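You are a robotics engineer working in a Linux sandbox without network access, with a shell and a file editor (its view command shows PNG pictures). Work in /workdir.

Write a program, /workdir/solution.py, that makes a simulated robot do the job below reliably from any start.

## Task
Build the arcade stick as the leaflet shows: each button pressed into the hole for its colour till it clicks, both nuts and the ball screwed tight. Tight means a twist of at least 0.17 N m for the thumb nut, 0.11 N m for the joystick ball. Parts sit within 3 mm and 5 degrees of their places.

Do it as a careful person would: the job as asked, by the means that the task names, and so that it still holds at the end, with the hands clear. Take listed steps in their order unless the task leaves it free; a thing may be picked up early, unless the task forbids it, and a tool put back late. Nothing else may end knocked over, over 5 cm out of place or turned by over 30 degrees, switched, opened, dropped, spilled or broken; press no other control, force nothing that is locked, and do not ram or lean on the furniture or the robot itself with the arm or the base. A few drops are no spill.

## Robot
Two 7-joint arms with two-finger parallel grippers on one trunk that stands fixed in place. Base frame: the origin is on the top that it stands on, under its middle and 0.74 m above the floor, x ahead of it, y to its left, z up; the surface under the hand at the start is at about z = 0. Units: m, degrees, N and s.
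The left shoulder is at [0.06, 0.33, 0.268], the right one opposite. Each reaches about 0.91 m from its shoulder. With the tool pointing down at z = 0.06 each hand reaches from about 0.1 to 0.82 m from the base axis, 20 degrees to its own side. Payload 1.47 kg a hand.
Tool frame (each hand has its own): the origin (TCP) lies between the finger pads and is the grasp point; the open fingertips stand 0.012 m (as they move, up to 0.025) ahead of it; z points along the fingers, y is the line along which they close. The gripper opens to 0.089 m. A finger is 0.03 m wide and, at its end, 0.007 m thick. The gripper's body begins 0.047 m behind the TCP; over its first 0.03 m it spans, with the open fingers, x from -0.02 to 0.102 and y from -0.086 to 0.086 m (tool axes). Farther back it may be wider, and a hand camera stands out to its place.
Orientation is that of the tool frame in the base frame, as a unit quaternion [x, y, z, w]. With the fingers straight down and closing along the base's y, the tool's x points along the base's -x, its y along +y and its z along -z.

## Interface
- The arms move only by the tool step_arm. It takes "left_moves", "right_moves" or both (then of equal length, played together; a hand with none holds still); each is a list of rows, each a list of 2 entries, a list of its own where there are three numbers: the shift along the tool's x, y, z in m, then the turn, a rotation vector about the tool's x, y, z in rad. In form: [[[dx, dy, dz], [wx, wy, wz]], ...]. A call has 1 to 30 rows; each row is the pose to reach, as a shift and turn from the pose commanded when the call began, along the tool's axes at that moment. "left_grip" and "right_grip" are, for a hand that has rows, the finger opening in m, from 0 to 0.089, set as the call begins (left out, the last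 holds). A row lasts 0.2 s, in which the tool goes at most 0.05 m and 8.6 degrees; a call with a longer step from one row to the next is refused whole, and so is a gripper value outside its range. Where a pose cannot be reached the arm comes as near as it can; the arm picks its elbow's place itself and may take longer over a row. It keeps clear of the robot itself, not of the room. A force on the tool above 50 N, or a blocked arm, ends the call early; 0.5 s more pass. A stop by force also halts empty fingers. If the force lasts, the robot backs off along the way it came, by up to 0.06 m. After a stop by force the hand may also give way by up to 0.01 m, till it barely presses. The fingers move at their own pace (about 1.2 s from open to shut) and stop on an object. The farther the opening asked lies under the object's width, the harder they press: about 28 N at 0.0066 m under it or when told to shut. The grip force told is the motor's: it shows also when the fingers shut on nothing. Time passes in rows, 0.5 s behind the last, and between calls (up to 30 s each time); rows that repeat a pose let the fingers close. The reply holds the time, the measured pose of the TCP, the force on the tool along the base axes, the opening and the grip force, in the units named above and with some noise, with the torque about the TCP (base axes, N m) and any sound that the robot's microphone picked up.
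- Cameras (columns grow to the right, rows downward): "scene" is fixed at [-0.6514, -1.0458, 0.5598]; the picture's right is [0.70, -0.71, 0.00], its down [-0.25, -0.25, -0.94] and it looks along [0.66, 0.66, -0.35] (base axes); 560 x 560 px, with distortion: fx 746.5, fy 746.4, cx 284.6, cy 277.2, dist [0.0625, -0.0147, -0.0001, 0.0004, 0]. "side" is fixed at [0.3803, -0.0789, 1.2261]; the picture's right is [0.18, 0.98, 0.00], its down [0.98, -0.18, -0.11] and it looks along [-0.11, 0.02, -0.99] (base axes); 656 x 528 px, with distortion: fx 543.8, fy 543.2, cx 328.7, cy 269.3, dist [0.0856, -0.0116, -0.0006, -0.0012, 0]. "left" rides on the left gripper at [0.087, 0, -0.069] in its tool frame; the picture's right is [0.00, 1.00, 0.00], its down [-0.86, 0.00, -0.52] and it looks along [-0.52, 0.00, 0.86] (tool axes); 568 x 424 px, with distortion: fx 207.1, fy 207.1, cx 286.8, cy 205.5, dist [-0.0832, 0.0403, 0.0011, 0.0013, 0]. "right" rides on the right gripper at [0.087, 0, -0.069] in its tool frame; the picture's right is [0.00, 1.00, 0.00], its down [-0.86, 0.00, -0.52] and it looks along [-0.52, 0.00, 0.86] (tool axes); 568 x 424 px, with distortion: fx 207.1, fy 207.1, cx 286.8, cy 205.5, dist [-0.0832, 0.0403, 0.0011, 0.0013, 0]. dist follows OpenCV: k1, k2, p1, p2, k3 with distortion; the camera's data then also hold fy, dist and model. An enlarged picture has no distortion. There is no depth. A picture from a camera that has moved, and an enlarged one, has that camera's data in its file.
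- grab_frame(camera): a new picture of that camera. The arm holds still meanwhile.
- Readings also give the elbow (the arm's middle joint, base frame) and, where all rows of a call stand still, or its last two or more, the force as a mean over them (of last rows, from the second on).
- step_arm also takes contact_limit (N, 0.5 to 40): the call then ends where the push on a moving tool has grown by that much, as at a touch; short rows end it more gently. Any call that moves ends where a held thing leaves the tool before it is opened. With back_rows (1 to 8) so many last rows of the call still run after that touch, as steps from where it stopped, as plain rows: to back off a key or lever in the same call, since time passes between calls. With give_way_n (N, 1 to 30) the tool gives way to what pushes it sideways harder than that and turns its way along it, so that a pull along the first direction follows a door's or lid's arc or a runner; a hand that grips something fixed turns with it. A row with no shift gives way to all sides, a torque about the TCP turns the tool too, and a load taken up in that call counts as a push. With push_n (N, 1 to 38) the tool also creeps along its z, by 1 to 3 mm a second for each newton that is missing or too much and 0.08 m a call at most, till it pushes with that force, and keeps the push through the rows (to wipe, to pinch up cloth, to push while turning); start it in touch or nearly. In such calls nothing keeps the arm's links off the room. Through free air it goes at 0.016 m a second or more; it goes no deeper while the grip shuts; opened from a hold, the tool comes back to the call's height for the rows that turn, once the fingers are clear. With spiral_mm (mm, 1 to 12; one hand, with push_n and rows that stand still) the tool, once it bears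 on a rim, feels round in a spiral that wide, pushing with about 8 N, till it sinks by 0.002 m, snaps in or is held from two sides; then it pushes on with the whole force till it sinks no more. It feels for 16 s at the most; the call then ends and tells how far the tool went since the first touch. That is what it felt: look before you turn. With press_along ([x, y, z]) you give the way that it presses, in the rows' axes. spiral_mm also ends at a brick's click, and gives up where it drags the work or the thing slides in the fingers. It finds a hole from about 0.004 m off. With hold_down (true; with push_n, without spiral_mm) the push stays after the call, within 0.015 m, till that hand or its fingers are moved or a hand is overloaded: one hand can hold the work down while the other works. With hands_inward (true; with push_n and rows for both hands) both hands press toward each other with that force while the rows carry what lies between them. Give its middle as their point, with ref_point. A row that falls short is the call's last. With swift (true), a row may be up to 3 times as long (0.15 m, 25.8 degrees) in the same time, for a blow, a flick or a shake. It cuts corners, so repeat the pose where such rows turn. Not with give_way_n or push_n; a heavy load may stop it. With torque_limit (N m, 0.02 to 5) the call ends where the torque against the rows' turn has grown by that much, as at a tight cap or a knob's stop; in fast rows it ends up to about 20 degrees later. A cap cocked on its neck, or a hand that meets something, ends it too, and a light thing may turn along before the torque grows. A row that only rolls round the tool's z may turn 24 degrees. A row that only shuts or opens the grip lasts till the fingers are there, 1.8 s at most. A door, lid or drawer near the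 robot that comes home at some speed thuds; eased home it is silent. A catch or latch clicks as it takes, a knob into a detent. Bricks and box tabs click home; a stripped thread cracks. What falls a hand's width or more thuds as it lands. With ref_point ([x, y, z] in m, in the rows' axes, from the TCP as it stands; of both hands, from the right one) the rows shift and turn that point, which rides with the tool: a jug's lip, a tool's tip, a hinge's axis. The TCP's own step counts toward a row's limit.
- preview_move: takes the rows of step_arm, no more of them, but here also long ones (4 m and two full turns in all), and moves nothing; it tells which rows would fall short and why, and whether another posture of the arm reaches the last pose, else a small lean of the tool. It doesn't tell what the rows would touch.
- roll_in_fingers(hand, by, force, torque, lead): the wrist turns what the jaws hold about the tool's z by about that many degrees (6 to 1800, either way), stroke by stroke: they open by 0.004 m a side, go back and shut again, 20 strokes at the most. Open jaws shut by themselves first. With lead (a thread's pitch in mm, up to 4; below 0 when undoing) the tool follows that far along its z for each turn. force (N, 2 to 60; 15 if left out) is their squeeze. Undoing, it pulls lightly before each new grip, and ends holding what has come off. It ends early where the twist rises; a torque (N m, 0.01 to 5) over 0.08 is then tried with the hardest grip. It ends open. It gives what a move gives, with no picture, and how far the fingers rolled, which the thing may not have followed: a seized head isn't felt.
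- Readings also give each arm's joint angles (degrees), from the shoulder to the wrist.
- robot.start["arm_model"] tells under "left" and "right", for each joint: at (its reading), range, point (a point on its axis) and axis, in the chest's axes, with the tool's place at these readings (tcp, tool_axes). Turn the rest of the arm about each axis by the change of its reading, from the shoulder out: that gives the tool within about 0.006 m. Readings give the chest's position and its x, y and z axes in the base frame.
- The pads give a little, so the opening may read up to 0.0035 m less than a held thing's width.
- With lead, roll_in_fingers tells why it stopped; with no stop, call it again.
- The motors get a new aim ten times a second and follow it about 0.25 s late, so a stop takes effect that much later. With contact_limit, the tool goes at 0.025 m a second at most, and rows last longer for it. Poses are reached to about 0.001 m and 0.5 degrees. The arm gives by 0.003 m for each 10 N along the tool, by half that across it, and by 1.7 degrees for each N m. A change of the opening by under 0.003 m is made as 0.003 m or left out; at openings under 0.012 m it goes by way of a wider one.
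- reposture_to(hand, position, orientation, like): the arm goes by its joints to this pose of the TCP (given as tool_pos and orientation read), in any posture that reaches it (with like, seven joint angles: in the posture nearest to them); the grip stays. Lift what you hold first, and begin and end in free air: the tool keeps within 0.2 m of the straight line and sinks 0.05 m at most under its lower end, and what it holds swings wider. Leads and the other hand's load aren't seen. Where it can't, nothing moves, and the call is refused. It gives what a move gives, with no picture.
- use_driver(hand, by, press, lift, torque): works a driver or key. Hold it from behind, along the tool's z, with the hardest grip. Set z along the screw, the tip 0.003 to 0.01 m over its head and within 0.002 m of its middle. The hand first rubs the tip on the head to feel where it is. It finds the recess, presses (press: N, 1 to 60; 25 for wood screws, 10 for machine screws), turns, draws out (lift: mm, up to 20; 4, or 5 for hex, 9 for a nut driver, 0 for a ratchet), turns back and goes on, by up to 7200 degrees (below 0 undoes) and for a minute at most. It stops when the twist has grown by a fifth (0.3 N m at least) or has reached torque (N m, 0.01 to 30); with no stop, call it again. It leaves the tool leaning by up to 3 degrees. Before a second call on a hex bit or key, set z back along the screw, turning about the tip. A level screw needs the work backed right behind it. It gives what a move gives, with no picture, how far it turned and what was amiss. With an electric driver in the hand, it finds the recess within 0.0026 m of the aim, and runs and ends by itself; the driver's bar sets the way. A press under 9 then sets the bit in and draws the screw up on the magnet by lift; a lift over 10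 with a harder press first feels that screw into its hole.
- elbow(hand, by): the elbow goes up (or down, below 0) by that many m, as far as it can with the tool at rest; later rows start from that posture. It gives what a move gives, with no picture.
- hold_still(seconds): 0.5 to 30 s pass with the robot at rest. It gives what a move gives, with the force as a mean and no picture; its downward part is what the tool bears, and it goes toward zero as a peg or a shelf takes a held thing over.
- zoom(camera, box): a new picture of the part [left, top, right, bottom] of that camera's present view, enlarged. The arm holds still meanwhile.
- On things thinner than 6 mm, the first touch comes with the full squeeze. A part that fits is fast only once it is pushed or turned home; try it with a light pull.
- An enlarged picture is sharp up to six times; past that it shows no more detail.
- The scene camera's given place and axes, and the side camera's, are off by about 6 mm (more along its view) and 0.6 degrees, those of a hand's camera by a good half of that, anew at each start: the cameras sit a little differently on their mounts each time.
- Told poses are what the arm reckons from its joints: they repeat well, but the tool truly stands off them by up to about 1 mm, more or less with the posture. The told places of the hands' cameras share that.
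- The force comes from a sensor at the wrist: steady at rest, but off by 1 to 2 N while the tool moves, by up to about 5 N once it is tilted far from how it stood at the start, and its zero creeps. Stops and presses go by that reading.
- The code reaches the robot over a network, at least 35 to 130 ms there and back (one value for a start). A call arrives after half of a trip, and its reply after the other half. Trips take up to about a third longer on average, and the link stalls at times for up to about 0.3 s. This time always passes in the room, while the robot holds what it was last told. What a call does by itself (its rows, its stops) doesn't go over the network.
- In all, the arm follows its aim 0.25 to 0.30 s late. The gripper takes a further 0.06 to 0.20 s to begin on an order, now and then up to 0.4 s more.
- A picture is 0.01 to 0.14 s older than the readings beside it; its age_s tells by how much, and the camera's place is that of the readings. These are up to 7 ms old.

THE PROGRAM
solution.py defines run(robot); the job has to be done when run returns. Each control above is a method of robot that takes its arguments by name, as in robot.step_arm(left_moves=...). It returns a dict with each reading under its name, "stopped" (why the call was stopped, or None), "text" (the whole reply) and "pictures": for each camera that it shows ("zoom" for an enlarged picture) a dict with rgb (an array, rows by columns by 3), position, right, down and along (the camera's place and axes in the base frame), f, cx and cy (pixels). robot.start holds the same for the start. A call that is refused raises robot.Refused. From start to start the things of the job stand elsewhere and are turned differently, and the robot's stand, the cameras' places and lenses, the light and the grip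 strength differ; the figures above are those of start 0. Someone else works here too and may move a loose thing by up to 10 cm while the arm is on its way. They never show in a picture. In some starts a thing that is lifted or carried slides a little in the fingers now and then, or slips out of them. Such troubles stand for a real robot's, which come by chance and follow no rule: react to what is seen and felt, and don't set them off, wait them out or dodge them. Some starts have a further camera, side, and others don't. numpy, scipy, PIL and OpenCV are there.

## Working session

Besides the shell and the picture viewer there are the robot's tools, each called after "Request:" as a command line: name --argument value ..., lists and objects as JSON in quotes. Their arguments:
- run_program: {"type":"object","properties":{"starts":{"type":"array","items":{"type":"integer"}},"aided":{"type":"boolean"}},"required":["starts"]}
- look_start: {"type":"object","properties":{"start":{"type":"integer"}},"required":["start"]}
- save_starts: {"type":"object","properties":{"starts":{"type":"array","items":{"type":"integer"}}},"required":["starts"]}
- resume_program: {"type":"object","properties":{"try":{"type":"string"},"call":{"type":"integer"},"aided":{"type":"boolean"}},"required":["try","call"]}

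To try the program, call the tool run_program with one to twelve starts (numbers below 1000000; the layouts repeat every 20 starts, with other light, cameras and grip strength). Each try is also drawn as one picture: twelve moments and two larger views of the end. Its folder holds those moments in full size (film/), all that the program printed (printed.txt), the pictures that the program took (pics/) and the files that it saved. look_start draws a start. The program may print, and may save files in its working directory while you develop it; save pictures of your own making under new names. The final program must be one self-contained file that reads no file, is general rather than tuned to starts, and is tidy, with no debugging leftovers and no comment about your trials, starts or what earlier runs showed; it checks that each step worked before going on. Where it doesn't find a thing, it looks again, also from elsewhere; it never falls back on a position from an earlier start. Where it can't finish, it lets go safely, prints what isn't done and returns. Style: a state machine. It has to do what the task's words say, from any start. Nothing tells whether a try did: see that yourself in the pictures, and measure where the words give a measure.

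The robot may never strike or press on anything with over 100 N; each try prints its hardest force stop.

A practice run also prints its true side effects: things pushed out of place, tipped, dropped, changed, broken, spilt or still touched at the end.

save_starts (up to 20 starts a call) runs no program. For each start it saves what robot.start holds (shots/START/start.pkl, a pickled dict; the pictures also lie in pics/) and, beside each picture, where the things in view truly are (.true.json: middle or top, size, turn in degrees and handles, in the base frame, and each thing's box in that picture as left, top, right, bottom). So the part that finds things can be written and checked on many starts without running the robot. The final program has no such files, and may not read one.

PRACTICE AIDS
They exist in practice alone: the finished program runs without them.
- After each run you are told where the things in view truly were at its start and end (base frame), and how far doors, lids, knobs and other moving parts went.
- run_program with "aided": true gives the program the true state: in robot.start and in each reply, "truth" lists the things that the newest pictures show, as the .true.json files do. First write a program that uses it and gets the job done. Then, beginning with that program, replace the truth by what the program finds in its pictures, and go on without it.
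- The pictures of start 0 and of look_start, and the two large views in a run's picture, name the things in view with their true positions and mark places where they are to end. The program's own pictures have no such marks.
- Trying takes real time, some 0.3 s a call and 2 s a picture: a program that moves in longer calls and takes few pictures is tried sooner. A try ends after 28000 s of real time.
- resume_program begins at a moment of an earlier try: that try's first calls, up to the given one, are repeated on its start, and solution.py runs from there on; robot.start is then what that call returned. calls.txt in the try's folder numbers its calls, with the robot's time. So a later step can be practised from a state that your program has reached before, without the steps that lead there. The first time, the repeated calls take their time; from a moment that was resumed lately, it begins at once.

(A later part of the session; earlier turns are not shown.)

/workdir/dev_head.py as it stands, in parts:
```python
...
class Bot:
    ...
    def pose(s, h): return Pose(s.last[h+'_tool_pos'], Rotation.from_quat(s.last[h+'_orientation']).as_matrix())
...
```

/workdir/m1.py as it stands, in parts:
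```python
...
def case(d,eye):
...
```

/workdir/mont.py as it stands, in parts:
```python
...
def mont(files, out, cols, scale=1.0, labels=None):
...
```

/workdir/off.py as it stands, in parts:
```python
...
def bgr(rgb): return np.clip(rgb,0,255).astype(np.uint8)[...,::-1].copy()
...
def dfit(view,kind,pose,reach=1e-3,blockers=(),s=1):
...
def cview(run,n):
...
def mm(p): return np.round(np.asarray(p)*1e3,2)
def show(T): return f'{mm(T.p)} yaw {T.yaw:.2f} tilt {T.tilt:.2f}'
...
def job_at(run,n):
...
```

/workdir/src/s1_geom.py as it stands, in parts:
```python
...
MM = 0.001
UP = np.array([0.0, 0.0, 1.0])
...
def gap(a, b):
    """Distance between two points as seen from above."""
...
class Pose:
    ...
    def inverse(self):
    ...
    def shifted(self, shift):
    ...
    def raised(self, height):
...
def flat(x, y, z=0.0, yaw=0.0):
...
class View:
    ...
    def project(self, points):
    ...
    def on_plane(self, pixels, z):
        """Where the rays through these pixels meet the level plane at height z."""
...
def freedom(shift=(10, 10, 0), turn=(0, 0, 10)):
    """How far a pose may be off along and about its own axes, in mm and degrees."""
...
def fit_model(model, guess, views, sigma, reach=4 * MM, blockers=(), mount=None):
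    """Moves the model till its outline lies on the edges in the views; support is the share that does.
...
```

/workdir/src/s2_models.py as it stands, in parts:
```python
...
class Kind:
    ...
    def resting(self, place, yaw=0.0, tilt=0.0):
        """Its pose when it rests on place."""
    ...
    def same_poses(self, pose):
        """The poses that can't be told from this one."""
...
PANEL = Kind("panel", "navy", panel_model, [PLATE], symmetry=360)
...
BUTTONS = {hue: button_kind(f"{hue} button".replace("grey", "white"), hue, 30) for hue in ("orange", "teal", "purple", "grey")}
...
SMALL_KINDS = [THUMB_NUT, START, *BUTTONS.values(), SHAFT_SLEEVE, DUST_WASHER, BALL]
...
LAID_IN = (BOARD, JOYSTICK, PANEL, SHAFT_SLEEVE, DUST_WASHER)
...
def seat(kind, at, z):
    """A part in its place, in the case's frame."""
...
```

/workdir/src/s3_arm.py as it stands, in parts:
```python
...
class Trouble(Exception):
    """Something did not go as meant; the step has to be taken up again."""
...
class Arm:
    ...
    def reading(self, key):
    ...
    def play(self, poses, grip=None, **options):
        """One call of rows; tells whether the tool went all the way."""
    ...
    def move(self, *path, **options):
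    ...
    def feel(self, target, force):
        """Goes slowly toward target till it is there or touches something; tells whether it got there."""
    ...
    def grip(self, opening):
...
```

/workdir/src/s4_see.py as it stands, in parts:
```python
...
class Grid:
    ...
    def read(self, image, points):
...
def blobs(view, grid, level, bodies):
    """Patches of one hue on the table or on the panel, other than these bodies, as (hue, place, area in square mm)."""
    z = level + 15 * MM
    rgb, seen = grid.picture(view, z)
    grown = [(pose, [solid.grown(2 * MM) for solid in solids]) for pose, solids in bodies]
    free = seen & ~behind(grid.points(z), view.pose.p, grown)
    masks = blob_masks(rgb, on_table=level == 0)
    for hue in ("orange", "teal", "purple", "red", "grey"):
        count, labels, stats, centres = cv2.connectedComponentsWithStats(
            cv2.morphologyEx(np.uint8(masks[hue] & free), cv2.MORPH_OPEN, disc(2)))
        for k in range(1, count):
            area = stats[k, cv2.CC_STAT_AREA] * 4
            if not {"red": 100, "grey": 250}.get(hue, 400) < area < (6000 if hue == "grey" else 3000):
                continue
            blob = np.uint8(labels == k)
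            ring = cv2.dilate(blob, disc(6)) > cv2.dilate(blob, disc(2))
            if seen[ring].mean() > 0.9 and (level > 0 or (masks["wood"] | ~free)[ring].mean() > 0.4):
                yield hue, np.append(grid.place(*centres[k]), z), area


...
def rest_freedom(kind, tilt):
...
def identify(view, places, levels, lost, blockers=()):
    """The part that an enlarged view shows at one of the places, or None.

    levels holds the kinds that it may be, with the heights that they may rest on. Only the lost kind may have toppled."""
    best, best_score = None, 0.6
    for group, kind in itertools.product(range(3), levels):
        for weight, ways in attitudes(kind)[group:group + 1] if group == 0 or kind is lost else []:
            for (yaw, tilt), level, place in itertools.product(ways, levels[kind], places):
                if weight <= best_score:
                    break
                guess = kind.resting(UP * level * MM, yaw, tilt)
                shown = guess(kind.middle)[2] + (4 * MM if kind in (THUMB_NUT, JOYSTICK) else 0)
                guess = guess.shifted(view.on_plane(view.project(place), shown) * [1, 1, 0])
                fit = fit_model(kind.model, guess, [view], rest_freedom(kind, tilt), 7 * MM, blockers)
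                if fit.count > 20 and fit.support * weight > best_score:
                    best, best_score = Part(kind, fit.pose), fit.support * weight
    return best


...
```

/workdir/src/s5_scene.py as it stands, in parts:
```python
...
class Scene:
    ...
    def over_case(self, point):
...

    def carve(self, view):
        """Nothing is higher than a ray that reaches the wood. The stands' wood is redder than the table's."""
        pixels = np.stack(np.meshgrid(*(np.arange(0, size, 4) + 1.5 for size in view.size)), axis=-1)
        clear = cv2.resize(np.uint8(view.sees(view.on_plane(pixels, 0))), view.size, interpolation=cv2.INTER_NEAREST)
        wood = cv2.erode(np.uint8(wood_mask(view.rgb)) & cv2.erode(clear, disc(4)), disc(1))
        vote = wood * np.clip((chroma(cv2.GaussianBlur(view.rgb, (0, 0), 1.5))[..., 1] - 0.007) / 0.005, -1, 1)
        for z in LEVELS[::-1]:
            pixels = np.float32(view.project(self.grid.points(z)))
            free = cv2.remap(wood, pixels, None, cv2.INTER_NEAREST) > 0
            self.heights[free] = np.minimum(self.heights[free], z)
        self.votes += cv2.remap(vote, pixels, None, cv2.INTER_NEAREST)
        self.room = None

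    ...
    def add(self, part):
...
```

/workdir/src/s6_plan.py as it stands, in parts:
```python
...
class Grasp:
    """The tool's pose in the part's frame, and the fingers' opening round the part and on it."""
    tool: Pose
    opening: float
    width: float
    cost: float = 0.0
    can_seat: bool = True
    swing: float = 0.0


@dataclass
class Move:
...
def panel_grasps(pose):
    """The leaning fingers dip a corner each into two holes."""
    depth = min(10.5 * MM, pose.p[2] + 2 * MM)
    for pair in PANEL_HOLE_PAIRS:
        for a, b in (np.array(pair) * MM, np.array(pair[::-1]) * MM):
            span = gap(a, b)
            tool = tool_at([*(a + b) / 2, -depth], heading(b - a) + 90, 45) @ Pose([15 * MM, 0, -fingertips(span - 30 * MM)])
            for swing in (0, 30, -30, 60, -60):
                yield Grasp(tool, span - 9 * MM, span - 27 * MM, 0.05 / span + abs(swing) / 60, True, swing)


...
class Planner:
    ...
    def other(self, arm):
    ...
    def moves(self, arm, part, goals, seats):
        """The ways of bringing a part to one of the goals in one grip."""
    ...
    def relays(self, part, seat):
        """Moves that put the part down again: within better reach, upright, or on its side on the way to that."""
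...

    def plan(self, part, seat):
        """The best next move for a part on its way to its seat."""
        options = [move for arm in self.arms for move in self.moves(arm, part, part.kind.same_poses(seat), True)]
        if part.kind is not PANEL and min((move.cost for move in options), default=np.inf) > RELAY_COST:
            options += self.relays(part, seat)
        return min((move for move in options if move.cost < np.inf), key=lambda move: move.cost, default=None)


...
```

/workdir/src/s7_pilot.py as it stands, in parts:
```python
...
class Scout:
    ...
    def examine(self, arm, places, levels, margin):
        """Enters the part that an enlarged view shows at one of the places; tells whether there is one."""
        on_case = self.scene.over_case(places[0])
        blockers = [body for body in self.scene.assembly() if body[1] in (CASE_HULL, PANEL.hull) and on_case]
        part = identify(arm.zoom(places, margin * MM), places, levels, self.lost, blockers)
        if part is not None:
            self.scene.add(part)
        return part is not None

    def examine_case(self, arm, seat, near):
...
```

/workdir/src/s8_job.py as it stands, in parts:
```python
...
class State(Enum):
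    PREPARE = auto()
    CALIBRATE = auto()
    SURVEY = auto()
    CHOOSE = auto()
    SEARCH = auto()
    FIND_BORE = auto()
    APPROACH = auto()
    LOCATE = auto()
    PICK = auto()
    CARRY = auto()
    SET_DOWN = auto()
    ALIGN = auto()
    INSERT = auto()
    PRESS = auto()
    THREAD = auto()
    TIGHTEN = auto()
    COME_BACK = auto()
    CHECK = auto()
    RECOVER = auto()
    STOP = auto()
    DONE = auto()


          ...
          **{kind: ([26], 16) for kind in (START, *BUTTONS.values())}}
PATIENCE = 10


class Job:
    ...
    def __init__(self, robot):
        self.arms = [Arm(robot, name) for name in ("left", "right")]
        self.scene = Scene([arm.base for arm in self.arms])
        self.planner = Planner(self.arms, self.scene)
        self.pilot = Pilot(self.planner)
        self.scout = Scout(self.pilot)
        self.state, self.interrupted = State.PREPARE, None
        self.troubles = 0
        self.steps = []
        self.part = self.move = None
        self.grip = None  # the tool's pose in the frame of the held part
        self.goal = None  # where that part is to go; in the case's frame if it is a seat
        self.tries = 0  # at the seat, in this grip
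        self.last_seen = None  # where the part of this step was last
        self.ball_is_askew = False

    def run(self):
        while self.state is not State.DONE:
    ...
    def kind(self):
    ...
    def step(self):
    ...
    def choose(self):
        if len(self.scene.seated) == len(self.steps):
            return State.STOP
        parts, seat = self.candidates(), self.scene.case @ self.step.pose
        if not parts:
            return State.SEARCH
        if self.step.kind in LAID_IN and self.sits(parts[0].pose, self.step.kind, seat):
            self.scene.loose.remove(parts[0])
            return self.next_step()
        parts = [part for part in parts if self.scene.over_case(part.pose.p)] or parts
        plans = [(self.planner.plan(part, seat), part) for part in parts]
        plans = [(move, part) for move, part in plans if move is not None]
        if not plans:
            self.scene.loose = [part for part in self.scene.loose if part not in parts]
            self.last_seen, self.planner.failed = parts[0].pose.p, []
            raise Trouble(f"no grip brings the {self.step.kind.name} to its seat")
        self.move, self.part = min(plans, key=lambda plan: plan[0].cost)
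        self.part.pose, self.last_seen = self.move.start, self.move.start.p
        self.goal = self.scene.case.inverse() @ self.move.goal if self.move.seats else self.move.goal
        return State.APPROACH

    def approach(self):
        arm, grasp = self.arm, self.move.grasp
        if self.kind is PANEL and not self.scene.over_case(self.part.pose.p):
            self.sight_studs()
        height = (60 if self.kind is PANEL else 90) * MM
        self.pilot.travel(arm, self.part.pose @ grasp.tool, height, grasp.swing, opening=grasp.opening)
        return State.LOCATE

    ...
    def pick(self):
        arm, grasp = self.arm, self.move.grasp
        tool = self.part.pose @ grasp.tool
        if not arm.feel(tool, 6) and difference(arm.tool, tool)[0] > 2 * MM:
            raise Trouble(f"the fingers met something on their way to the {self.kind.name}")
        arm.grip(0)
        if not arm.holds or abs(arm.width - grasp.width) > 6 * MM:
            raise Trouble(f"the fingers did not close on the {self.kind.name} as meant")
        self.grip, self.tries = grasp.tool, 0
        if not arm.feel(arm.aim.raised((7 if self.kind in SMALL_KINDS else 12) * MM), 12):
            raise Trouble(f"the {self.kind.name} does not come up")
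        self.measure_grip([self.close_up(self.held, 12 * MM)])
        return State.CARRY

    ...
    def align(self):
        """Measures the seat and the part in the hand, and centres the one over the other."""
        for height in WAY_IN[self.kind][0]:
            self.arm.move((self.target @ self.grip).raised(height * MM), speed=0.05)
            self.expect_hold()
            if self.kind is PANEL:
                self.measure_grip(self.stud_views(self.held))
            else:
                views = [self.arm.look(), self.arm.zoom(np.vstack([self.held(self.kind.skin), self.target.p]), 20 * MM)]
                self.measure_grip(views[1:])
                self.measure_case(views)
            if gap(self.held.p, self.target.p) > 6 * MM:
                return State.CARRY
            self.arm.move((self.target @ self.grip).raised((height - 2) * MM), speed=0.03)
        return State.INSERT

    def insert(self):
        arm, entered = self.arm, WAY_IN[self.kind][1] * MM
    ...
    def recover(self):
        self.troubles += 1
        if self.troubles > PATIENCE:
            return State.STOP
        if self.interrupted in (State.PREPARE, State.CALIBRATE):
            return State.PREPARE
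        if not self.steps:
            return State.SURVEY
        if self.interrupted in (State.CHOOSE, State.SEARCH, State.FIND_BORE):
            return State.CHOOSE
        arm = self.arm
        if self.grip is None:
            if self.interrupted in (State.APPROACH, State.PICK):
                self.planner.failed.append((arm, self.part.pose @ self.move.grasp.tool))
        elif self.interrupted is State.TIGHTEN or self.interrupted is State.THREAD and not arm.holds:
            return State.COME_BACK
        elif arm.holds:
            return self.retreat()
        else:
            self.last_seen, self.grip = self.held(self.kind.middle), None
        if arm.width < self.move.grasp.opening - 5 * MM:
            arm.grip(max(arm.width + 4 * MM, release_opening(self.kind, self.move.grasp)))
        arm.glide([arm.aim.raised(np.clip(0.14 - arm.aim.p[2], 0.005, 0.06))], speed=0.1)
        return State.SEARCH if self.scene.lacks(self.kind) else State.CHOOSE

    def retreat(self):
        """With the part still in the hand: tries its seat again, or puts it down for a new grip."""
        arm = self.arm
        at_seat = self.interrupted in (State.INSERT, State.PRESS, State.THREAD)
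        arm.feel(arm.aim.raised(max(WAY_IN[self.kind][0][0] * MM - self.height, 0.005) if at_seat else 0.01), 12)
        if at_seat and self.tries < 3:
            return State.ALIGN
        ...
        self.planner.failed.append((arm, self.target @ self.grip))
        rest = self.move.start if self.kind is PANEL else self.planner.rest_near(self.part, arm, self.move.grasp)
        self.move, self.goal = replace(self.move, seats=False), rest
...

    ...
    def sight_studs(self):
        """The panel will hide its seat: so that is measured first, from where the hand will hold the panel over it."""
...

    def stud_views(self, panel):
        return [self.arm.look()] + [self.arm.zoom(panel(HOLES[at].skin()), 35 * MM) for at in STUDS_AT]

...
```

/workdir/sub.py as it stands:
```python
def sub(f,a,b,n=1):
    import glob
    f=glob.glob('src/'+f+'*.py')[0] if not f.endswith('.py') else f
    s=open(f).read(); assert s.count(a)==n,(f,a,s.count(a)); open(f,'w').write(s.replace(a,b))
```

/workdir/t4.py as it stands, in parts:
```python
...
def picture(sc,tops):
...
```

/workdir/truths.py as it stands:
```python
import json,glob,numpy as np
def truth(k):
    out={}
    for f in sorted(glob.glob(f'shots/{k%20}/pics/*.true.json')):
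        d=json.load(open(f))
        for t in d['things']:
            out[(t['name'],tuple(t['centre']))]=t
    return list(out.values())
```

View /workdir/my/a.png

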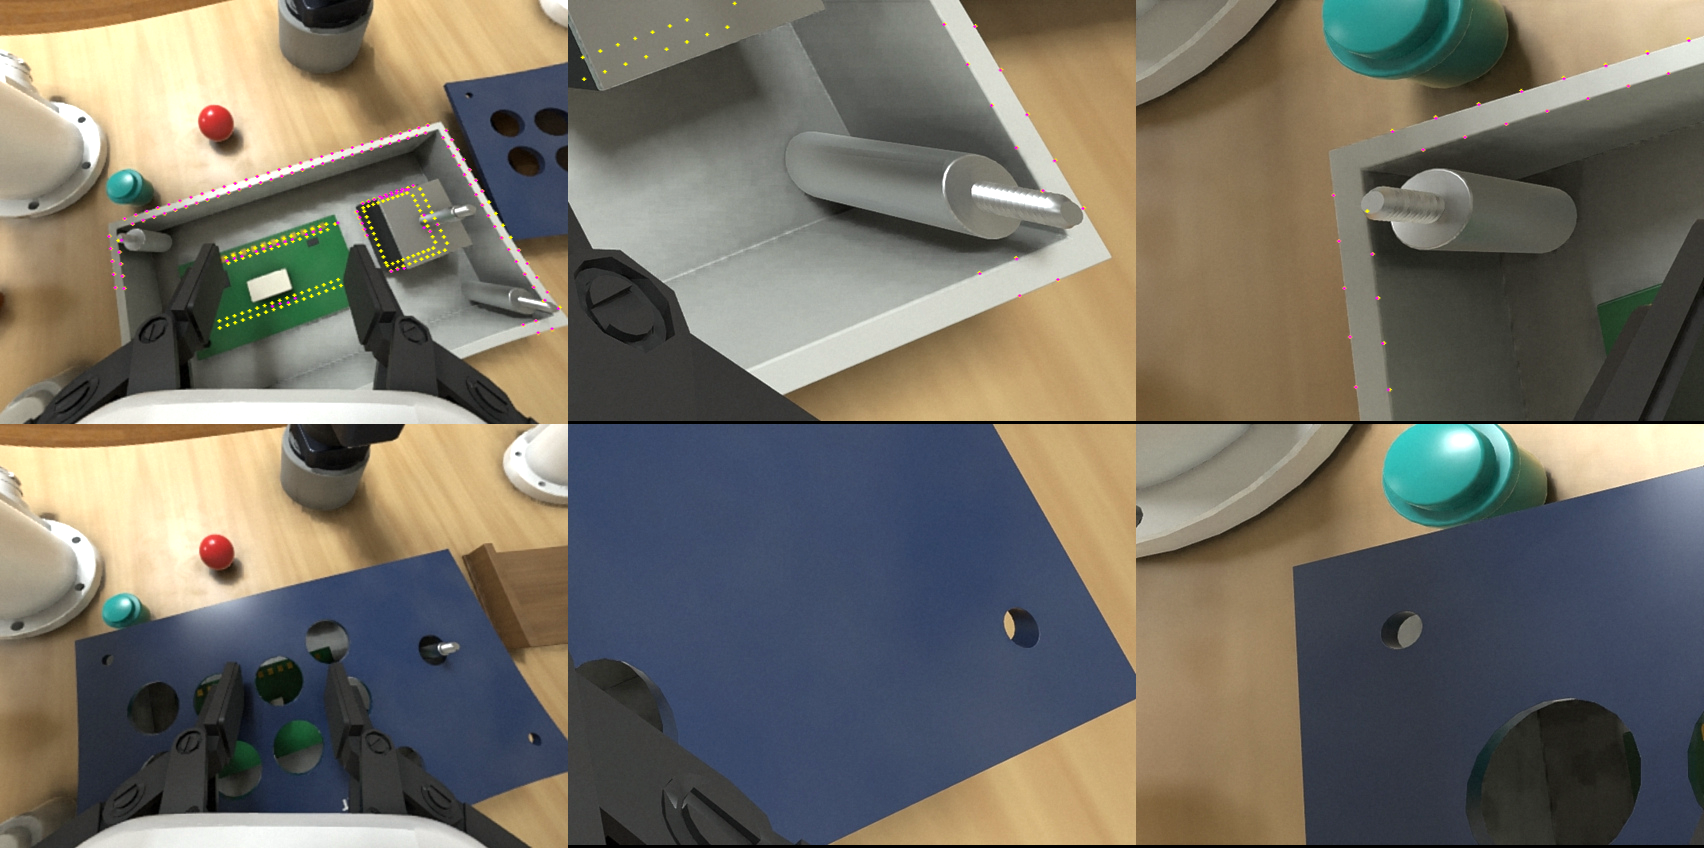

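```bash
cd /workdir
grep -n "^==\|^!!\|>>  add" runs/030_start81/log.txt | awk -F: '$1>760' | cut -c1-190 | sed -n 1,75p
```

```text
761:== INSERT after #533 
763:== PRESS after #534 foot [ 1.   0.1 -0. ]
770:== CHECK after #540 foot [ 1.1  0.2 -1.6]
775:== CHOOSE after #543 
776:== APPROACH after #543 teal button left cost 4.1 seats True swing 0.0 from [ 320.2 -243.    -0.9] yaw 120.0 tilt 0.0 to [211.6 215.9  29.3] yaw 0.1 tilt 0.0
784:== LOCATE after #550 
794:== PICK after #557 
801:== CARRY after #561 
805:== ALIGN after #564 
813:== INSERT after #568 
815:== PRESS after #569 foot [0.6 0.3 0.4]
822:== CHECK after #575 foot [-0.8  0.8 -1.2]
827:== CHOOSE after #578 
828:== APPROACH after #578 purple button left cost 6.2 seats False swing 0.0 from [ 78.2 201.4  -1. ] yaw 75.0 tilt 0.0 to [ 70. 120.   0.] yaw 105.1 tilt 0.0
835:== LOCATE after #584 
844:== PICK after #590 
851:== CARRY after #594 
854:!! TROUBLE carry the left hand was stopped short: stopped in row 7 (left hand): the held thing left the tool; the commanded pose is now the measured one
855:== RECOVER after #596 foot [14.5 -9.  21.3]
858:== SEARCH after #598 
866:>>  add purple button [257.7 103.9  30.2] yaw -120.1 tilt 0.5
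867:== CHOOSE after #605 
868:== APPROACH after #605 purple button left cost 3.6 seats True swing 0.0 from [257.7 103.9  30.2] yaw 104.9 tilt 0.5 to [225.9 179.2  29.2] yaw -164.9 tilt 0.0
873:== LOCATE after #609 
876:>>  add purple button [237.4  54.9  12.8] yaw -59.4 tilt 83.7
885:== PICK after #617 
889:!! TROUBLE pick the purple button does not come up
890:== RECOVER after #620 foot [-11.1  79.5   4.9]
892:== CARRY after #621 
895:!! TROUBLE carry the left hand was stopped short: stopped in row 5 (left hand): the held thing left the tool; the commanded pose is now the measured one
896:== RECOVER after #623 foot [-52.2 122.3  67.9]
899:== CHOOSE after #625 
900:== APPROACH after #625 purple button left cost 17.5 seats False swing 0.0 from [237.4  54.9  12.8] yaw 135.0 tilt 83.7 to [250. -80.   0.] yaw 30.1 tilt 0.0
907:== LOCATE after #631 
918:!! TROUBLE locate the left hand was stopped short: stopped in row 2 (left hand): the force on the tool changed by as much as was asked; the commanded pose now lies on the row's line, as 
919:== RECOVER after #640 
921:== CHOOSE after #641 
922:== APPROACH after #641 purple button left cost 17.6 seats False swing 0.0 from [237.4  54.9  12.8] yaw 135.0 tilt 83.7 to [250. -80.   0.] yaw 30.1 tilt 0.0
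928:== LOCATE after #646 
939:!! TROUBLE locate the left hand was stopped short: stopped in row 2 (left hand): the force on the tool changed by as much as was asked; the commanded pose now lies on the row's line, as 
940:== RECOVER after #655 
942:== CHOOSE after #656 
943:== APPROACH after #656 purple button left cost 17.6 seats False swing 0.0 from [237.4  54.9  12.8] yaw 135.0 tilt 83.7 to [250. -80.   0.] yaw 30.1 tilt 0.0
949:== LOCATE after #661 
960:!! TROUBLE locate the left hand was stopped short: stopped in row 2 (left hand): the force on the tool changed by as much as was asked; the commanded pose now lies on the row's line, as 
961:== RECOVER after #670 
963:== CHOOSE after #671 
964:== APPROACH after #671 purple button left cost 17.6 seats False swing 0.0 from [237.4  54.9  12.8] yaw 135.0 tilt 83.7 to [250. -80.   0.] yaw 30.1 tilt 0.0
970:== LOCATE after #676 
975:!! TROUBLE locate the left hand was stopped short: stopped in row 2 (left hand): the force on the tool changed by as much as was asked; the commanded pose now lies on the row's line, as 
976:== RECOVER after #679 
978:== CHOOSE after #680 
979:== APPROACH after #680 purple button left cost 17.6 seats False swing 0.0 from [237.4  54.9  12.8] yaw 135.0 tilt 83.7 to [250. -80.   0.] yaw 30.1 tilt 0.0
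985:== LOCATE after #685 
990:!! TROUBLE locate the left hand was stopped short: stopped in row 2 (left hand): the force on the tool changed by as much as was asked; the commanded pose now lies on the row's line, as 
991:== RECOVER after #688 
993:== CHOOSE after #689 
994:== APPROACH after #689 purple button left cost 17.6 seats False swing 0.0 from [237.4  54.9  12.8] yaw 135.0 tilt 83.7 to [250. -80.   0.] yaw 30.1 tilt 0.0
1000:== LOCATE after #694 
1007:!! TROUBLE locate the purple button is not where it was
1008:== RECOVER after #699 
1010:== SEARCH after #700 
1022:>>  add purple button [272.   96.2  30.4] yaw 0.0 tilt 0.0
1023:== CHOOSE after #711 
1024:== APPROACH after #711 purple button left cost 4.0 seats True swing 0.0 from [272.   96.2  30.4] yaw 135.0 tilt 0.0 to [225.9 179.2  29.2] yaw 15.1 tilt 0.0
1029:== LOCATE after #715 
1039:== PICK after #722 
1041:!! TROUBLE pick the fingers met something on their way to the purple button
1042:== RECOVER after #723 
1044:== SEARCH after #724 
1056:>>  add purple button [271.8  96.3  29.6] yaw 0.0 tilt 0.0
1057:== CHOOSE after #735 
1058:== APPROACH after #735 purple button left cost 4.5 seats True swing 0.0 from [271.8  96.3  29.6] yaw 180.0 tilt 0.0 to [225.9 179.2  29.2] yaw 15.1 tilt 0.0
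1062:== LOCATE after #738 
1071:== PICK after #744 
```

```bash
cd /workdir && sed -n 828,900p runs/030_start81/log.txt | cut -c1-180 | grep -v "prev\|fit locate"; cat > t1.py <<'EOF'
exec(open('off.py').read())
run='030_start81'
fs=[int(f[-8:-4]) for f in sorted(glob.glob(f'runs/{run}/p0*.jpg')) if 596<int(f[-8:-4])<615]
print(fs)
mont([bgr(cview(run,n).rgb) for n in fs],'my/a.png',4,0.7,[str(n) for n in fs])
EOF
python3 t1.py
```

```text
== APPROACH after #578 purple button left cost 6.2 seats False swing 0.0 from [ 78.2 201.4  -1. ] yaw 75.0 tilt 0.0 to [ 70. 120.   0.] yaw 105.1 tilt 0.0
#580 982s step l  p 266.7,172.8,200.3 q 74,-48,-32,155,-24,72,-120 F -0,-0,0 w 30.8/0 
#581 984s step l grip=0.053 p 266.7,172.9,200.3 q 74,-48,-32,155,-24,72,-120 F -0,-0,0 w 52.8/0 
#582 987s repo l  p 89.6,71.7,200.1 q 86,-14,4,136,-7,87,-13 F 0,0,1 w 52.8/0 
#584 990s step l  p 75.9,193.0,126.7 q 89,-34,4,164,-4,79,-11 F 0,-0,1 w 52.8/0 
== LOCATE after #584 
#585 grab l
#586 zoom l
#587 zoom l
#588 zoom l
#589 995s step l lim=8 p 75.1,196.0,71.5 q 88,-25,5,169,-4,65,-10 F 0,-1,1 w 52.8/0 
#590 zoom l
== PICK after #590 
#591 997s step l lim=6 p 75.2,195.8,37.3 q 87,-16,6,170,-6,55,-8 F 0,-0,1 w 52.8/0 
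#592 1000s step l grip=0.0 p 75.3,195.7,37.5 q 87,-16,6,170,-6,55,-8 F 0,-0,1 w 33.2/28 
#593 1001s step l lim=12 p 75.4,195.6,44.5 q 87,-18,6,170,-5,57,-8 F 0,-0,0 w 33.2/28 
#594 zoom l
>>  fit measure_grip purple button [ 77.  205.    6.6] yaw 74.9 tilt 0.2 moved [ 0.8  1.  -0.1] sup 0.48 n 31
>>  fit measure_grip purple button [ 77.2 205.7   6.4] yaw 74.9 tilt 1.2 moved [ 1.6  1.  -0.2] sup 0.47 n 30
== CARRY after #594 
#596 1003s step l  p 77.7,127.1,59.2 q 81,-6,2,156,3,61,2 F -0,-0,1 w 0.0/21 stopped in row 7 (left hand): the held thing left the tool
!! TROUBLE carry the left hand was stopped short: stopped in row 7 (left hand): the held thing left the tool; the commanded pose is now the measured one
== RECOVER after #596 foot [14.5 -9.  21.3]
#597 1005s step l grip=0.04 p 77.6,127.2,59.1 q 81,-6,2,156,3,61,2 F 0,-0,1 w 40.0/0 
#598 1006s step l  p 77.5,127.2,118.7 q 80,-16,3,153,3,74,2 F 0,-0,1 w 40.0/0 
== SEARCH after #598 
#600 1008s step l  p 82.3,70.7,199.9 q 79,-13,4,135,3,88,3 F 0,-0,1 w 40.0/0 
#601 1010s repo l  p 79.9,70.8,199.9 q 83,-43,3,157,2,65,-2 F 0,-0,0 w 40.0/0 
#602 grab l
#603 zoom l
#604 zoom l
#605 zoom l
>>  add purple button [257.7 103.9  30.2] yaw -120.1 tilt 0.5
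== CHOOSE after #605 
== APPROACH after #605 purple button left cost 3.6 seats True swing 0.0 from [257.7 103.9  30.2] yaw 104.9 tilt 0.5 to [225.9 179.2  29.2] yaw -164.9 tilt 0.0
#606 1035s step l grip=0.044 p 80.2,70.7,200.2 q 83,-43,3,157,2,65,-2 F 0,-0,1 w 44.0/0 
#607 1037s repo l  p 257.9,104.0,199.9 q 48,-32,1,151,0,61,-26 F 0,0,1 w 44.0/0 
#609 1038s step l  p 257.9,103.6,170.2 q 48,-30,1,155,0,55,-26 F 0,-0,1 w 44.0/0 
== LOCATE after #609 
#610 grab l
#611 zoom l
>>  add purple button [237.4  54.9  12.8] yaw -59.4 tilt 83.7
#612 zoom l
#613 zoom l
#614 zoom l
#615 zoom l
#616 1050s step l lim=8 p 257.7,103.9,115.3 q 48,-23,1,160,0,43,-26 F 0,0,1 w 44.0/0 
#617 zoom l
== PICK after #617 
#618 1053s step l lim=6 p 257.5,104.3,80.5 q 48,-17,1,162,0,35,-26 F 0,-0,1 w 44.0/0 
#619 1055s step l grip=0.0 p 258.6,104.7,80.8 q 48,-17,1,162,-0,35,-26 F 3,1,1 w 24.0/28 
#620 1056s step l lim=12 p 257.1,105.2,84.0 q 48,-18,1,162,0,36,-26 F -0,-0,-9 w 24.0/27 
!! TROUBLE pick the purple button does not come up
== RECOVER after #620 foot [-11.1  79.5   4.9]
#621 1057s step l lim=12 p 256.5,106.7,92.9 q 48,-20,1,162,0,39,-26 F -0,3,-10 w 24.0/28 
== CARRY after #621 
#623 1059s step l  p 307.5,107.4,117.8 q 45,-17,-3,154,-2,42,-35 F 0,0,1 w 0.0/22 stopped in row 5 (left hand): the held thing left the tool
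!! TROUBLE carry the left hand was stopped short: stopped in row 5 (left hand): the held thing left the tool; the commanded pose is now the measured one
== RECOVER after #623 foot [-52.2 122.3  67.9]
#624 1061s step l grip=0.031 p 307.5,107.5,117.8 q 45,-17,-3,154,-2,42,-35 F 0,-0,1 w 30.8/0 
#625 1062s step l  p 307.3,107.7,140.2 q 45,-20,-3,152,-2,47,-35 F 0,-0,0 w 30.8/0 
== CHOOSE after #625 
== APPROACH after #625 purple button left cost 17.5 seats False swing 0.0 from [237.4  54.9  12.8] yaw 135.0 tilt 83.7 to [250. -80.   0.] yaw 30.1 tilt 0.0
[602, 603, 604, 605, 610, 611, 612, 613, 614]
```

View /workdir/my/a.png

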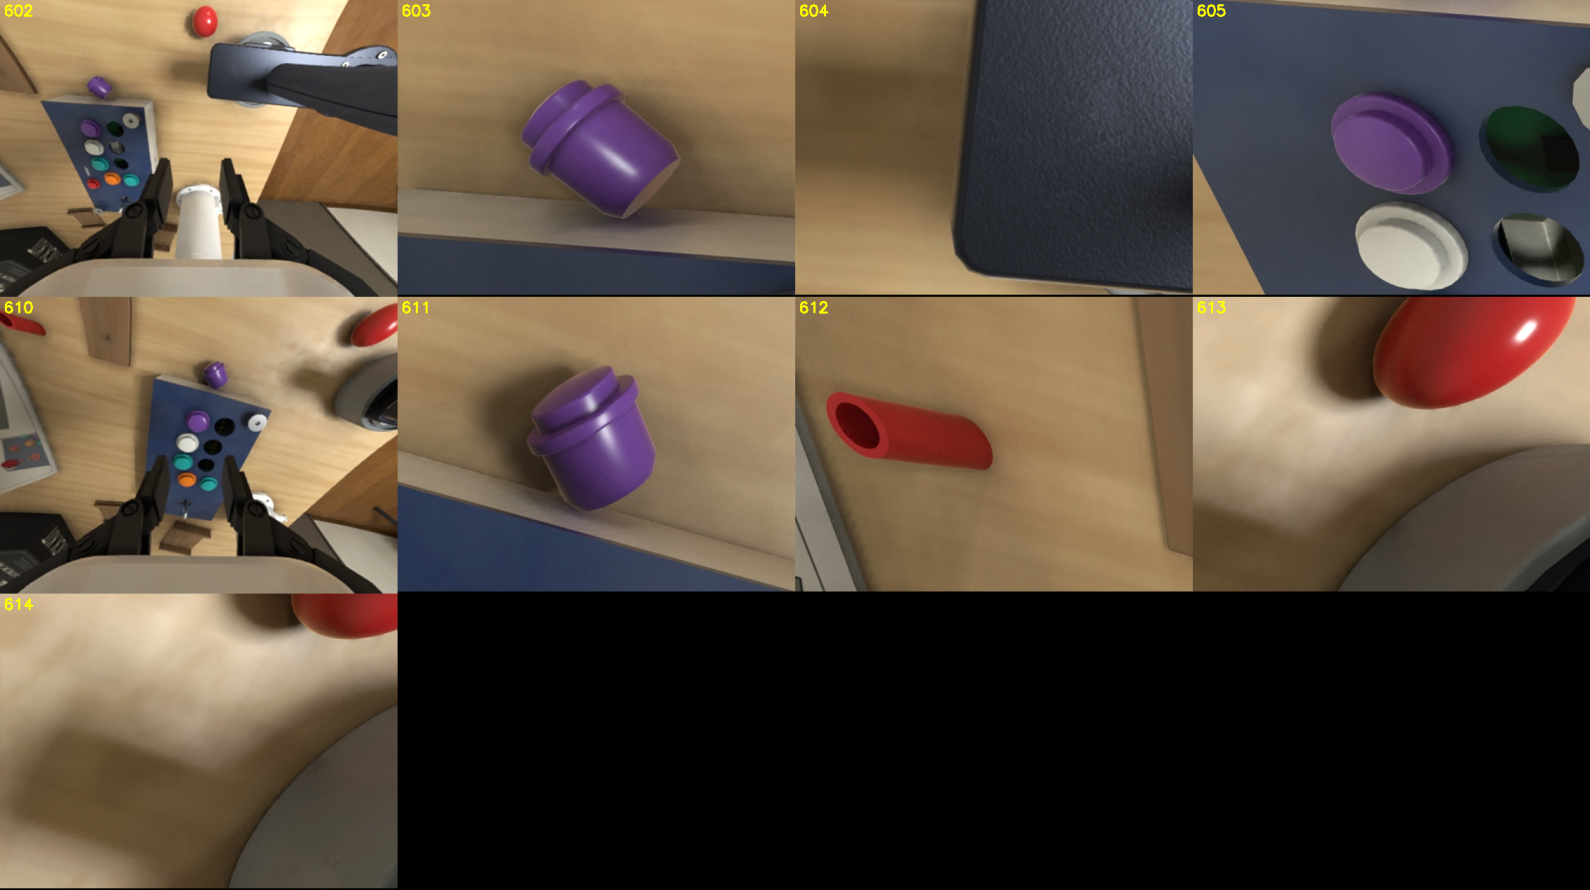

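```bash
cd /workdir && cat slips.py | head -30; python3 slips.py | cut -c1-170 | tail -40; cat > t1.py <<'EOF'
exec(open('off.py').read())
run='030_start81'
v=cview(run,603); kind=BUTTONS['purple']
job=job_at(run,598); print(show(job.scene.case))
place=v.on_plane(np.array([v.size])/2,15*MM)[0]; print(mm(place))
place=np.array([.2374,.0549,.015])
res=[]
for yaw in range(0,360,20):
    guess = kind.resting(UP*0, yaw, kind.lying)
    guess = guess.shifted(v.on_plane(v.project(place), guess(kind.middle)[2]) * [1, 1, 0])
    f=fit_model(kind.model,guess,[v],rest_freedom(kind,kind.lying),7*MM); res.append(f); print(yaw,show(f.pose),round(f.support,2),f.count)
f=max(res,key=lambda f:f.support)
mont([dfit(v,kind,f.pose)],'my/a.png',1,1)
EOF
python3 t1.py
```

```text
import sys,re
for r in sys.argv[1:]:
    print('--',r); st=None; out=[]; first=False
    for l in open(f'runs/{r}/log.txt'):
        if l.startswith('== '):
            st=l.split()[1]; first=True
            if st=='APPROACH': out.append(' '.join(l.split()[4:7]))
        m=re.search(r'fit measure_grip .* tilt ([\d.]+) moved \[(.*)\] sup ([\d.]+)',l)
        if m and first and st in('PICK','ALIGN','SET_DOWN'): out[-1]+=f' | {st[0]} {" ".join(m[2].split())} t{m[1]} s{m[3]}'; first=False
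        if 'left the tool' in l and l.startswith('#'): out[-1]+=f' DROP in {st} '+re.search(r' p \S+',l)[0]+' '+str(re.findall(r'row \d+',l))
    print('\n'.join(o for o in out if '|' in o or 'DROP' in o))
[245.88 202.29   0.18] yaw -89.89 tilt 0.00
[250.67  43.67  15.  ]
0 [224.48  53.87  14.49] yaw -0.15 tilt 84.27 0.12 11
20 [226.18  48.79  13.9 ] yaw 19.99 tilt 84.05 0.13 12
40 [229.27  48.63  14.83] yaw 39.96 tilt 84.11 0.12 11
60 [226.35  45.59  14.8 ] yaw 58.86 tilt 82.21 0.09 8
80 [234.95  42.44  14.14] yaw 80.00 tilt 84.00 0.0 0
100 [242.14  41.2   14.92] yaw 100.44 tilt 85.34 0.12 8
120 [248.15  45.44  13.19] yaw 120.07 tilt 84.15 0.14 9
140 [251.4   43.44  12.59] yaw 140.02 tilt 84.18 0.15 10
160 [254.5   42.18  11.27] yaw 161.86 tilt 85.31 0.23 22
180 [250.94  59.49  14.16] yaw -179.96 tilt 84.47 0.12 10
200 [249.34  63.97  14.11] yaw -161.48 tilt 85.33 0.13 11
220 [243.5   66.21  14.26] yaw -140.06 tilt 84.16 0.13 11
240 [245.19  66.46  13.88] yaw -120.20 tilt 83.80 0.15 13
260 [240.37  70.37  13.38] yaw -99.82 tilt 85.52 0.14 13
280 [235.89  69.54  13.54] yaw -79.79 tilt 83.47 0.13 9
300 [231.53  68.16  13.85] yaw -60.12 tilt 83.67 0.11 8
320 [234.52  62.25  13.63] yaw -39.48 tilt 84.59 0.14 10
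340 [226.88  56.57  12.74] yaw -20.26 tilt 83.39 0.15 12
```

```bash
cd /workdir && python3 slips.py $(ls runs | grep "^02[5-7]\|^030") | cut -c1-150 | grep "DROP\|^--"; cat > t1.py <<'EOF'
exec(open('off.py').read())
run='030_start81'
v=cview(run,603); kind=BUTTONS['purple']
place=v.on_plane(np.array([v.size])/2,15*MM)[0]; print(mm(place))
res=[]
for yaw in range(240,360,20):
    guess = kind.resting(UP*0, yaw, kind.lying)
    guess = guess.shifted(v.on_plane(v.project(place), guess(kind.middle)[2]) * [1, 1, 0])
    f=fit_model(kind.model,guess,[v],rest_freedom(kind,kind.lying),7*MM); res.append(f); print(yaw,show(f.pose),round(f.support,2),f.count)
f=max(res,key=lambda f:f.support)
g=fit_model(kind.model,f.pose,[v],freedom((6,6,6),(15,15,0)),4*MM); print(show(g.pose),g.support)
mont([dfit(v,kind,f.pose),dfit(v,kind,g.pose)],'my/a.png',2,1)
EOF
python3 t1.py
```

```text
-- 025_start40
-- 026_start40
-- 027_start61
-- 027_start65
orange button right | P 0.4 0.3 -0.9 t0.2 s0.60 DROP in CARRY  p 351.7,-94.1,117.7 ['row 9']
white button right | P 0.1 0.4 -1. t0.2 s0.65 DROP in CARRY  p 280.2,-204.2,124.5 ['row 10']
white button right DROP in PICK  p -10.7,-440.0,63.5 ['row 2']
white button right DROP in PICK  p 1.6,-425.5,59.4 ['row 1']
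-- 027_start66
-- 027_start68
-- 027_start69
teal button right DROP in PICK  p 24.1,-431.6,59.7 ['row 1']
-- 027_start71
joystick left cost | P -0.5 1.1 0.5 t0.5 s0.85 DROP in CARRY  p 241.1,-114.2,99.6 ['row 17']
-- 030_start81
orange button right | P 1.4 0.4 -1.3 t0.2 s0.71 DROP in CARRY  p 333.8,-55.9,55.5 ['row 12']
purple button left | P 0.8 1. -0.1 t0.2 s0.48 DROP in CARRY  p 77.7,127.1,59.2 ['row 7']
purple button left DROP in CARRY  p 307.5,107.4,117.8 ['row 5']
-- 030_start85
panel right cost | P 0.4 1.6 -3.7 t0.4 s0.91 | A -0.1 0.2 0.1 t0.2 s0.93 DROP in RECOVER  p 245.9,-125.9,102.5 ['row 2']
panel left cost | P 0.8 -1.3 -0.9 t3.0 s0.84 | A -0.4 0.1 -0. t0.1 s0.94 DROP in RECOVER  p 238.6,-122.4,112.0 ['row 2']
panel right cost | P -0.3 -1. -2.8 t3.3 s0.89 | A 0.1 0.2 -0.4 t0.4 s0.91 | A 1. 0.2 -1.2 t5.4 s0.86 DROP in ALIGN  p 240.3,-117.7,91.4 ['row 4']
panel right cost | P -0.3 -1. -0.5 t2.7 s0.78 | A -0.4 -0.2 -0.3 t0.1 s0.93 DROP in RECOVER  p 239.4,-124.0,108.9 ['row 2']
[250.67  43.67  15.  ]
240 [258.69  51.6   15.17] yaw -121.78 tilt 82.55 0.23 20
260 [254.33  59.29  13.38] yaw -99.99 tilt 84.02 0.15 10
280 [243.26  55.72  12.47] yaw -80.08 tilt 84.27 0.23 16
300 [240.47  55.88   9.67] yaw -59.52 tilt 83.79 0.66 42
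320 [241.02  55.9    9.06] yaw -40.53 tilt 82.67 0.59 41
340 [241.24  53.49  11.35] yaw -22.40 tilt 83.08 0.34 23
[242.66  56.49   6.86] yaw -59.74 tilt 83.87 0.703125
```

View /workdir/my/a.png

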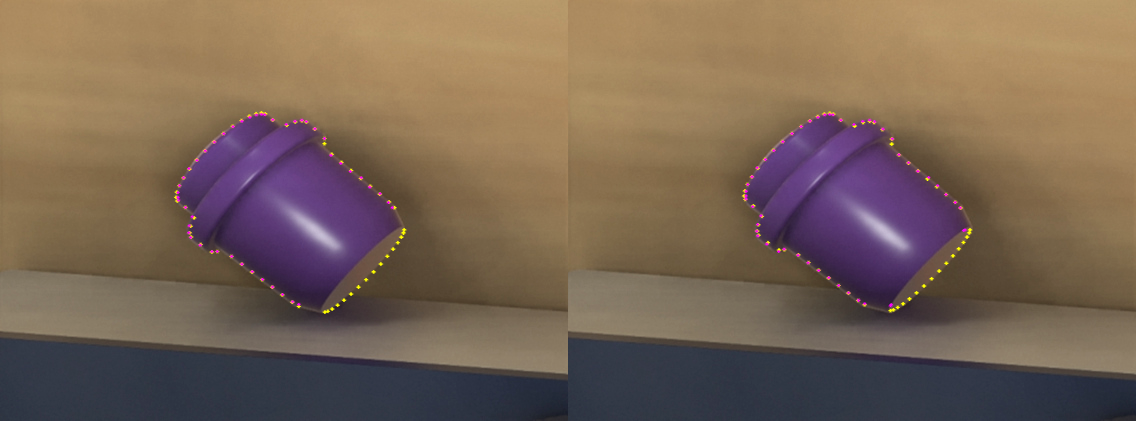

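```bash
cd /workdir && cat > t1.py <<'EOF'
from sub import sub
# --- seeing
sub('s4','''    z = level + 15 * MM
    rgb, seen = grid.picture(view, z)''','''    z = level + (3 if level else 15) * MM
    rgb, seen = grid.picture(view, z)''')
sub('s4','''    best, best_score = None, 0.6
''','''    best, best_score = None, 0.45 if lost in levels and lost.hue != "grey" else 0.6
''')
sub('s5','''    def carve(self, view):''','''    def is_seated(self, part):
        """Whether what was taken for that part is a button or a nut in its seat."""
        middle = self.case.inverse()(part.pose(part.kind.middle))
        return any(gap(other.pose.p, middle) < 10 * MM for other in self.seated if other.kind not in LAID_IN)

    def carve(self, view):''')
sub('s7','''        if part is not None:
            self.scene.add(part)
        return part is not None
''','''        if part is None or self.scene.is_seated(part):
            return False
        self.scene.add(part)
        return True
''')
# --- panel
sub('s6','''    swing: float = 0.0

''','''    swing: float = 0.0
    shut: float = 0.0

''')
sub('s6','''"""The tool's pose in the part's frame, and the fingers' opening round the part and on it."""''','''"""The tool's pose in the part's frame; the fingers' opening round the part, on it, and as ordered for the grip."""''')
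sub('s6','0.05 / span + abs(swing) / 60, True, swing)','0.05 / span + abs(swing) / 60, True, swing, span - 37 * MM)')
sub('s6','''    def plan(self, part, seat):
        """The best next move for a part on its way to its seat."""
        options = [move for arm in self.arms for move in self.moves(arm, part, part.kind.same_poses(seat), True)]
''','''    def plan(self, part, goal, seats=True):
        """The best next move for a part on its way to a goal."""
        options = [move for arm in self.arms for move in self.moves(arm, part, part.kind.same_poses(goal), seats)]
''')
sub('s6','options += self.relays(part, seat)','options += self.relays(part, goal)')
sub('s8','''    INSERT = auto()
''','''    INSERT = auto()
    LOWER = auto()
''')
sub('s8','''PATIENCE = 10
''','''# What is tried, in mm along the panel's x and y and in degrees, till it goes over both studs.
PANEL_SHIFTS = [(0, 0, 0), (0, 0.8, 0), (0, -0.8, 0), (0.8, 0, 0), (-0.8, 0, 0), (0, 0, 0.3), (0, 0, -0.3)]
PATIENCE = 10
''')
sub('s8','''        self.ball_is_askew = False

    def run''','''        self.panel_rest = None  # where the panel lay
        self.ball_is_askew = False

    def run''')
sub('s8','''        plans = [(self.planner.plan(part, seat), part) for part in parts]
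''','''        hides_its_seat = self.step.kind is PANEL and self.scene.over_case(parts[0].pose.p)
        plans = [(self.planner.plan(part, self.panel_rest if hides_its_seat else seat, not hides_its_seat), part) for part in parts]
''')
sub('s8','''        if self.kind is PANEL and not self.scene.over_case(self.part.pose.p):
            self.sight_studs()
''','''        if self.kind is PANEL and self.move.seats:
            self.panel_rest = self.part.pose
            self.sight_studs()
''')
sub('s8','''        arm.grip(0)
        if not arm.holds or abs(arm.width - grasp.width) > 6 * MM:
            raise Trouble(f"the fingers did not close on the {self.kind.name} as meant")
        self.grip, self.tries = grasp.tool, 0
        if not arm.feel(arm.aim.raised((7 if self.kind in SMALL_KINDS else 12) * MM), 12):
            raise Trouble(f"the {self.kind.name} does not come up")
''','''        arm.grip(grasp.shut)
        if not arm.holds or abs(arm.width - grasp.width) > 6 * MM:
            raise Trouble(f"the fingers did not close on the {self.kind.name} as meant")
        if not arm.feel(arm.aim.raised((7 if self.kind in SMALL_KINDS else 12) * MM), 12):
            raise Trouble(f"the {self.kind.name} does not come up")
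        self.grip, self.tries = grasp.tool, 0
''')
sub('s8','''        return State.INSERT

''','''        return State.LOWER if self.kind is PANEL else State.INSERT

    def lower(self):
        """A stud that misses its hole tips the panel in the fingers; each such touch weakens the grip."""
        arm, firm = self.arm, self.arm.width
        for x, y, yaw in PANEL_SHIFTS:
            if self.sinks(self.target @ flat(x * MM, y * MM, 0, yaw) @ self.grip):
                arm.feel(arm.aim.raised(-14 * MM), 4)
                break
            if not arm.holds or arm.width < firm - 2 * MM:
                break
        return State.CHECK

''')
sub('s8','''    def stud_views(self, panel):''','''    def sinks(self, seated):
        """Lowers the panel a millimetre at a time; tells whether it gets over the studs' tips without a touch."""
        arm = self.arm
        arm.move(arm.aim.raised(seated.p[2] + 17 * MM - arm.aim.p[2]), seated.raised(17 * MM), speed=0.02)
        width, load = arm.width, arm.reading("ft_force")[2]
        return all(arm.play([seated.raised(height * MM)] * 3) and abs(arm.width - width) < 0.4 * MM
                   and arm.reading("ft_force")[2] < load + 1.5 for height in range(15, 9, -1))

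    def stud_views(self, panel):''')
sub('s8','if self.interrupted in (State.APPROACH, State.PICK):','if self.interrupted in (State.APPROACH, State.LOCATE, State.PICK):')
sub('s8','rest = self.move.start if self.kind is PANEL else','rest = self.panel_rest if self.kind is PANEL else')
EOF
python3 t1.py && python3 build.py dev runs/030_start81 598
```

```text
2439 lines
```

Request:
resume_program --try "runs/030_start81" --call 598

```text
start 81: the program ran to its end; ended at 1602 s after 406 calls; force stops 6, the hardest at 78 N; side effects: none; picture: runs/033_start81/film.png
truly, at the start (base frame, m): circuit board middle [0.395, 0.528, 0.016], turned 116.0 degrees; joystick unit middle [0.397, 0.295, 0.039], turned -102.0 degrees; button panel middle [0.195, 0.543, 0.026], turned -101.0 degrees; shaft sleeve middle [0.494, 0.052, 0.015], turned 29.0 degrees; dust washer middle [0.404, -0.175, 0.019], turned -90.0 degrees; thumb nut middle [0.328, -0.072, 0.007], turned 164.0 degrees; thumb nut middle [0.223, -0.137, 0.007], turned 16.0 degrees; orange arcade button middle [0.498, -0.144, 0.015], turned -11.0 degrees; teal arcade button middle [0.323, -0.243, 0.015], turned -108.0 degrees; white arcade button middle [0.493, -0.021, 0.015], turned -106.0 degrees; purple arcade button middle [0.08, -0.121, 0.015], turned 80.0 degrees; teal arcade button middle [0.166, -0.013, 0.015], turned 29.0 degrees; purple arcade button middle [0.079, 0.202, 0.015], turned 8.0 degrees; orange arcade button middle [0.165, -0.251, 0.015], turned -162.0 degrees; white arcade button middle [0.438, 0.118, 0.015], turned 109.0 degrees; start button middle [0.301, -0.148, 0.015], turned 133.0 degrees
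truly, at the end (base frame, m): circuit board middle [0.304, 0.152, 0.018], turned -126.0 degrees; joystick unit middle [0.371, 0.258, 0.047], turned 55.0 degrees; button panel middle [0.328, 0.184, 0.048], turned -125.0 degrees; shaft sleeve middle [0.372, 0.258, 0.068], turned -82.0 degrees; dust washer middle [0.374, 0.26, 0.051], turned 82.0 degrees; thumb nut middle [0.449, 0.248, 0.057], turned -115.0 degrees; thumb nut middle [0.206, 0.121, 0.057], turned 87.0 degrees; orange arcade button middle [0.277, 0.146, 0.046], turned 168.0 degrees; teal arcade button middle [0.308, 0.217, 0.046], turned 97.0 degrees; white arcade button middle [0.25, 0.119, 0.046], turned -51.0 degrees; purple arcade button middle [0.282, 0.095, 0.046], turned 45.0 degrees; teal arcade button middle [0.331, 0.154, 0.047], turned 55.0 degrees; purple arcade button middle [0.299, 0.177, 0.046], turned 80.0 degrees; orange arcade button middle [0.215, -0.072, 0.015], turned 22.0 degrees; white arcade button middle [0.309, 0.123, 0.046], turned 89.0 degrees; start button middle [0.391, 0.183, 0.046], turned 154.0 degrees
SEARCH: the left hand was stopped short: out of reach
CARRY: the left hand was stopped short: stopped in row 20 (left hand): the held thing left the tool; the commanded pose is now the measured one
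CARRY: the left hand was stopped short: stopped in row 15 (left hand): the held thing left the tool; the commanded pose is now the measured one
ALIGN: the left hand was stopped short: stopped in row 2 (left hand): the held thing left the tool; the commanded pose is now the measured one
PICK: the fingers did not close on the washer as meant
PICK: the washer does not come up
INSERT: the left hand's push was stopped: stopped in row 3 (left hand): it sank and bears again, or is held from two sides; the commanded pose is now the measured one
ALIGN: the washer doesn't sit in the fingers as it should
CARRY: the left hand was stopped short: stopped in row 14 (left hand): the force on the tool passed its limit at 52 N (the readings are from after the stop); the commanded pose is now the measured one
CARRY: the left hand was stopped short: stopped in row 3 (left hand): the force on the tool passed its limit at 68 N (the readings are from after the stop); the commanded pose is now the measured one
CARRY: the left hand was stopped short: stopped in row 3 (left hand): the force on the tool passed its limit at 78 N (the readings are from after the stop); the commanded pose is now the measured one
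CARRY: the left hand was stopped short: stopped in row 2 (left hand): the force on the tool passed its limit at 50 N (the readings are from after the stop); the commanded pose is now the measured one
CARRY: the left hand was stopped short: stopped in row 3 (left hand): the force on the tool passed its limit at 66 N (the readings are from after the stop); the commanded pose is now the measured one
CARRY: the left hand was stopped short: stopped in row 3 (left hand): the force on the tool passed its limit at 62 N (the readings are from after the stop); the commanded pose is now the measured one
Not done: washer, ball
calls 1004 time 1602s cpu 125s hues ['orange', 'teal', 'grey', 'purple', 'teal', 'purple', 'orange', 'grey']
```

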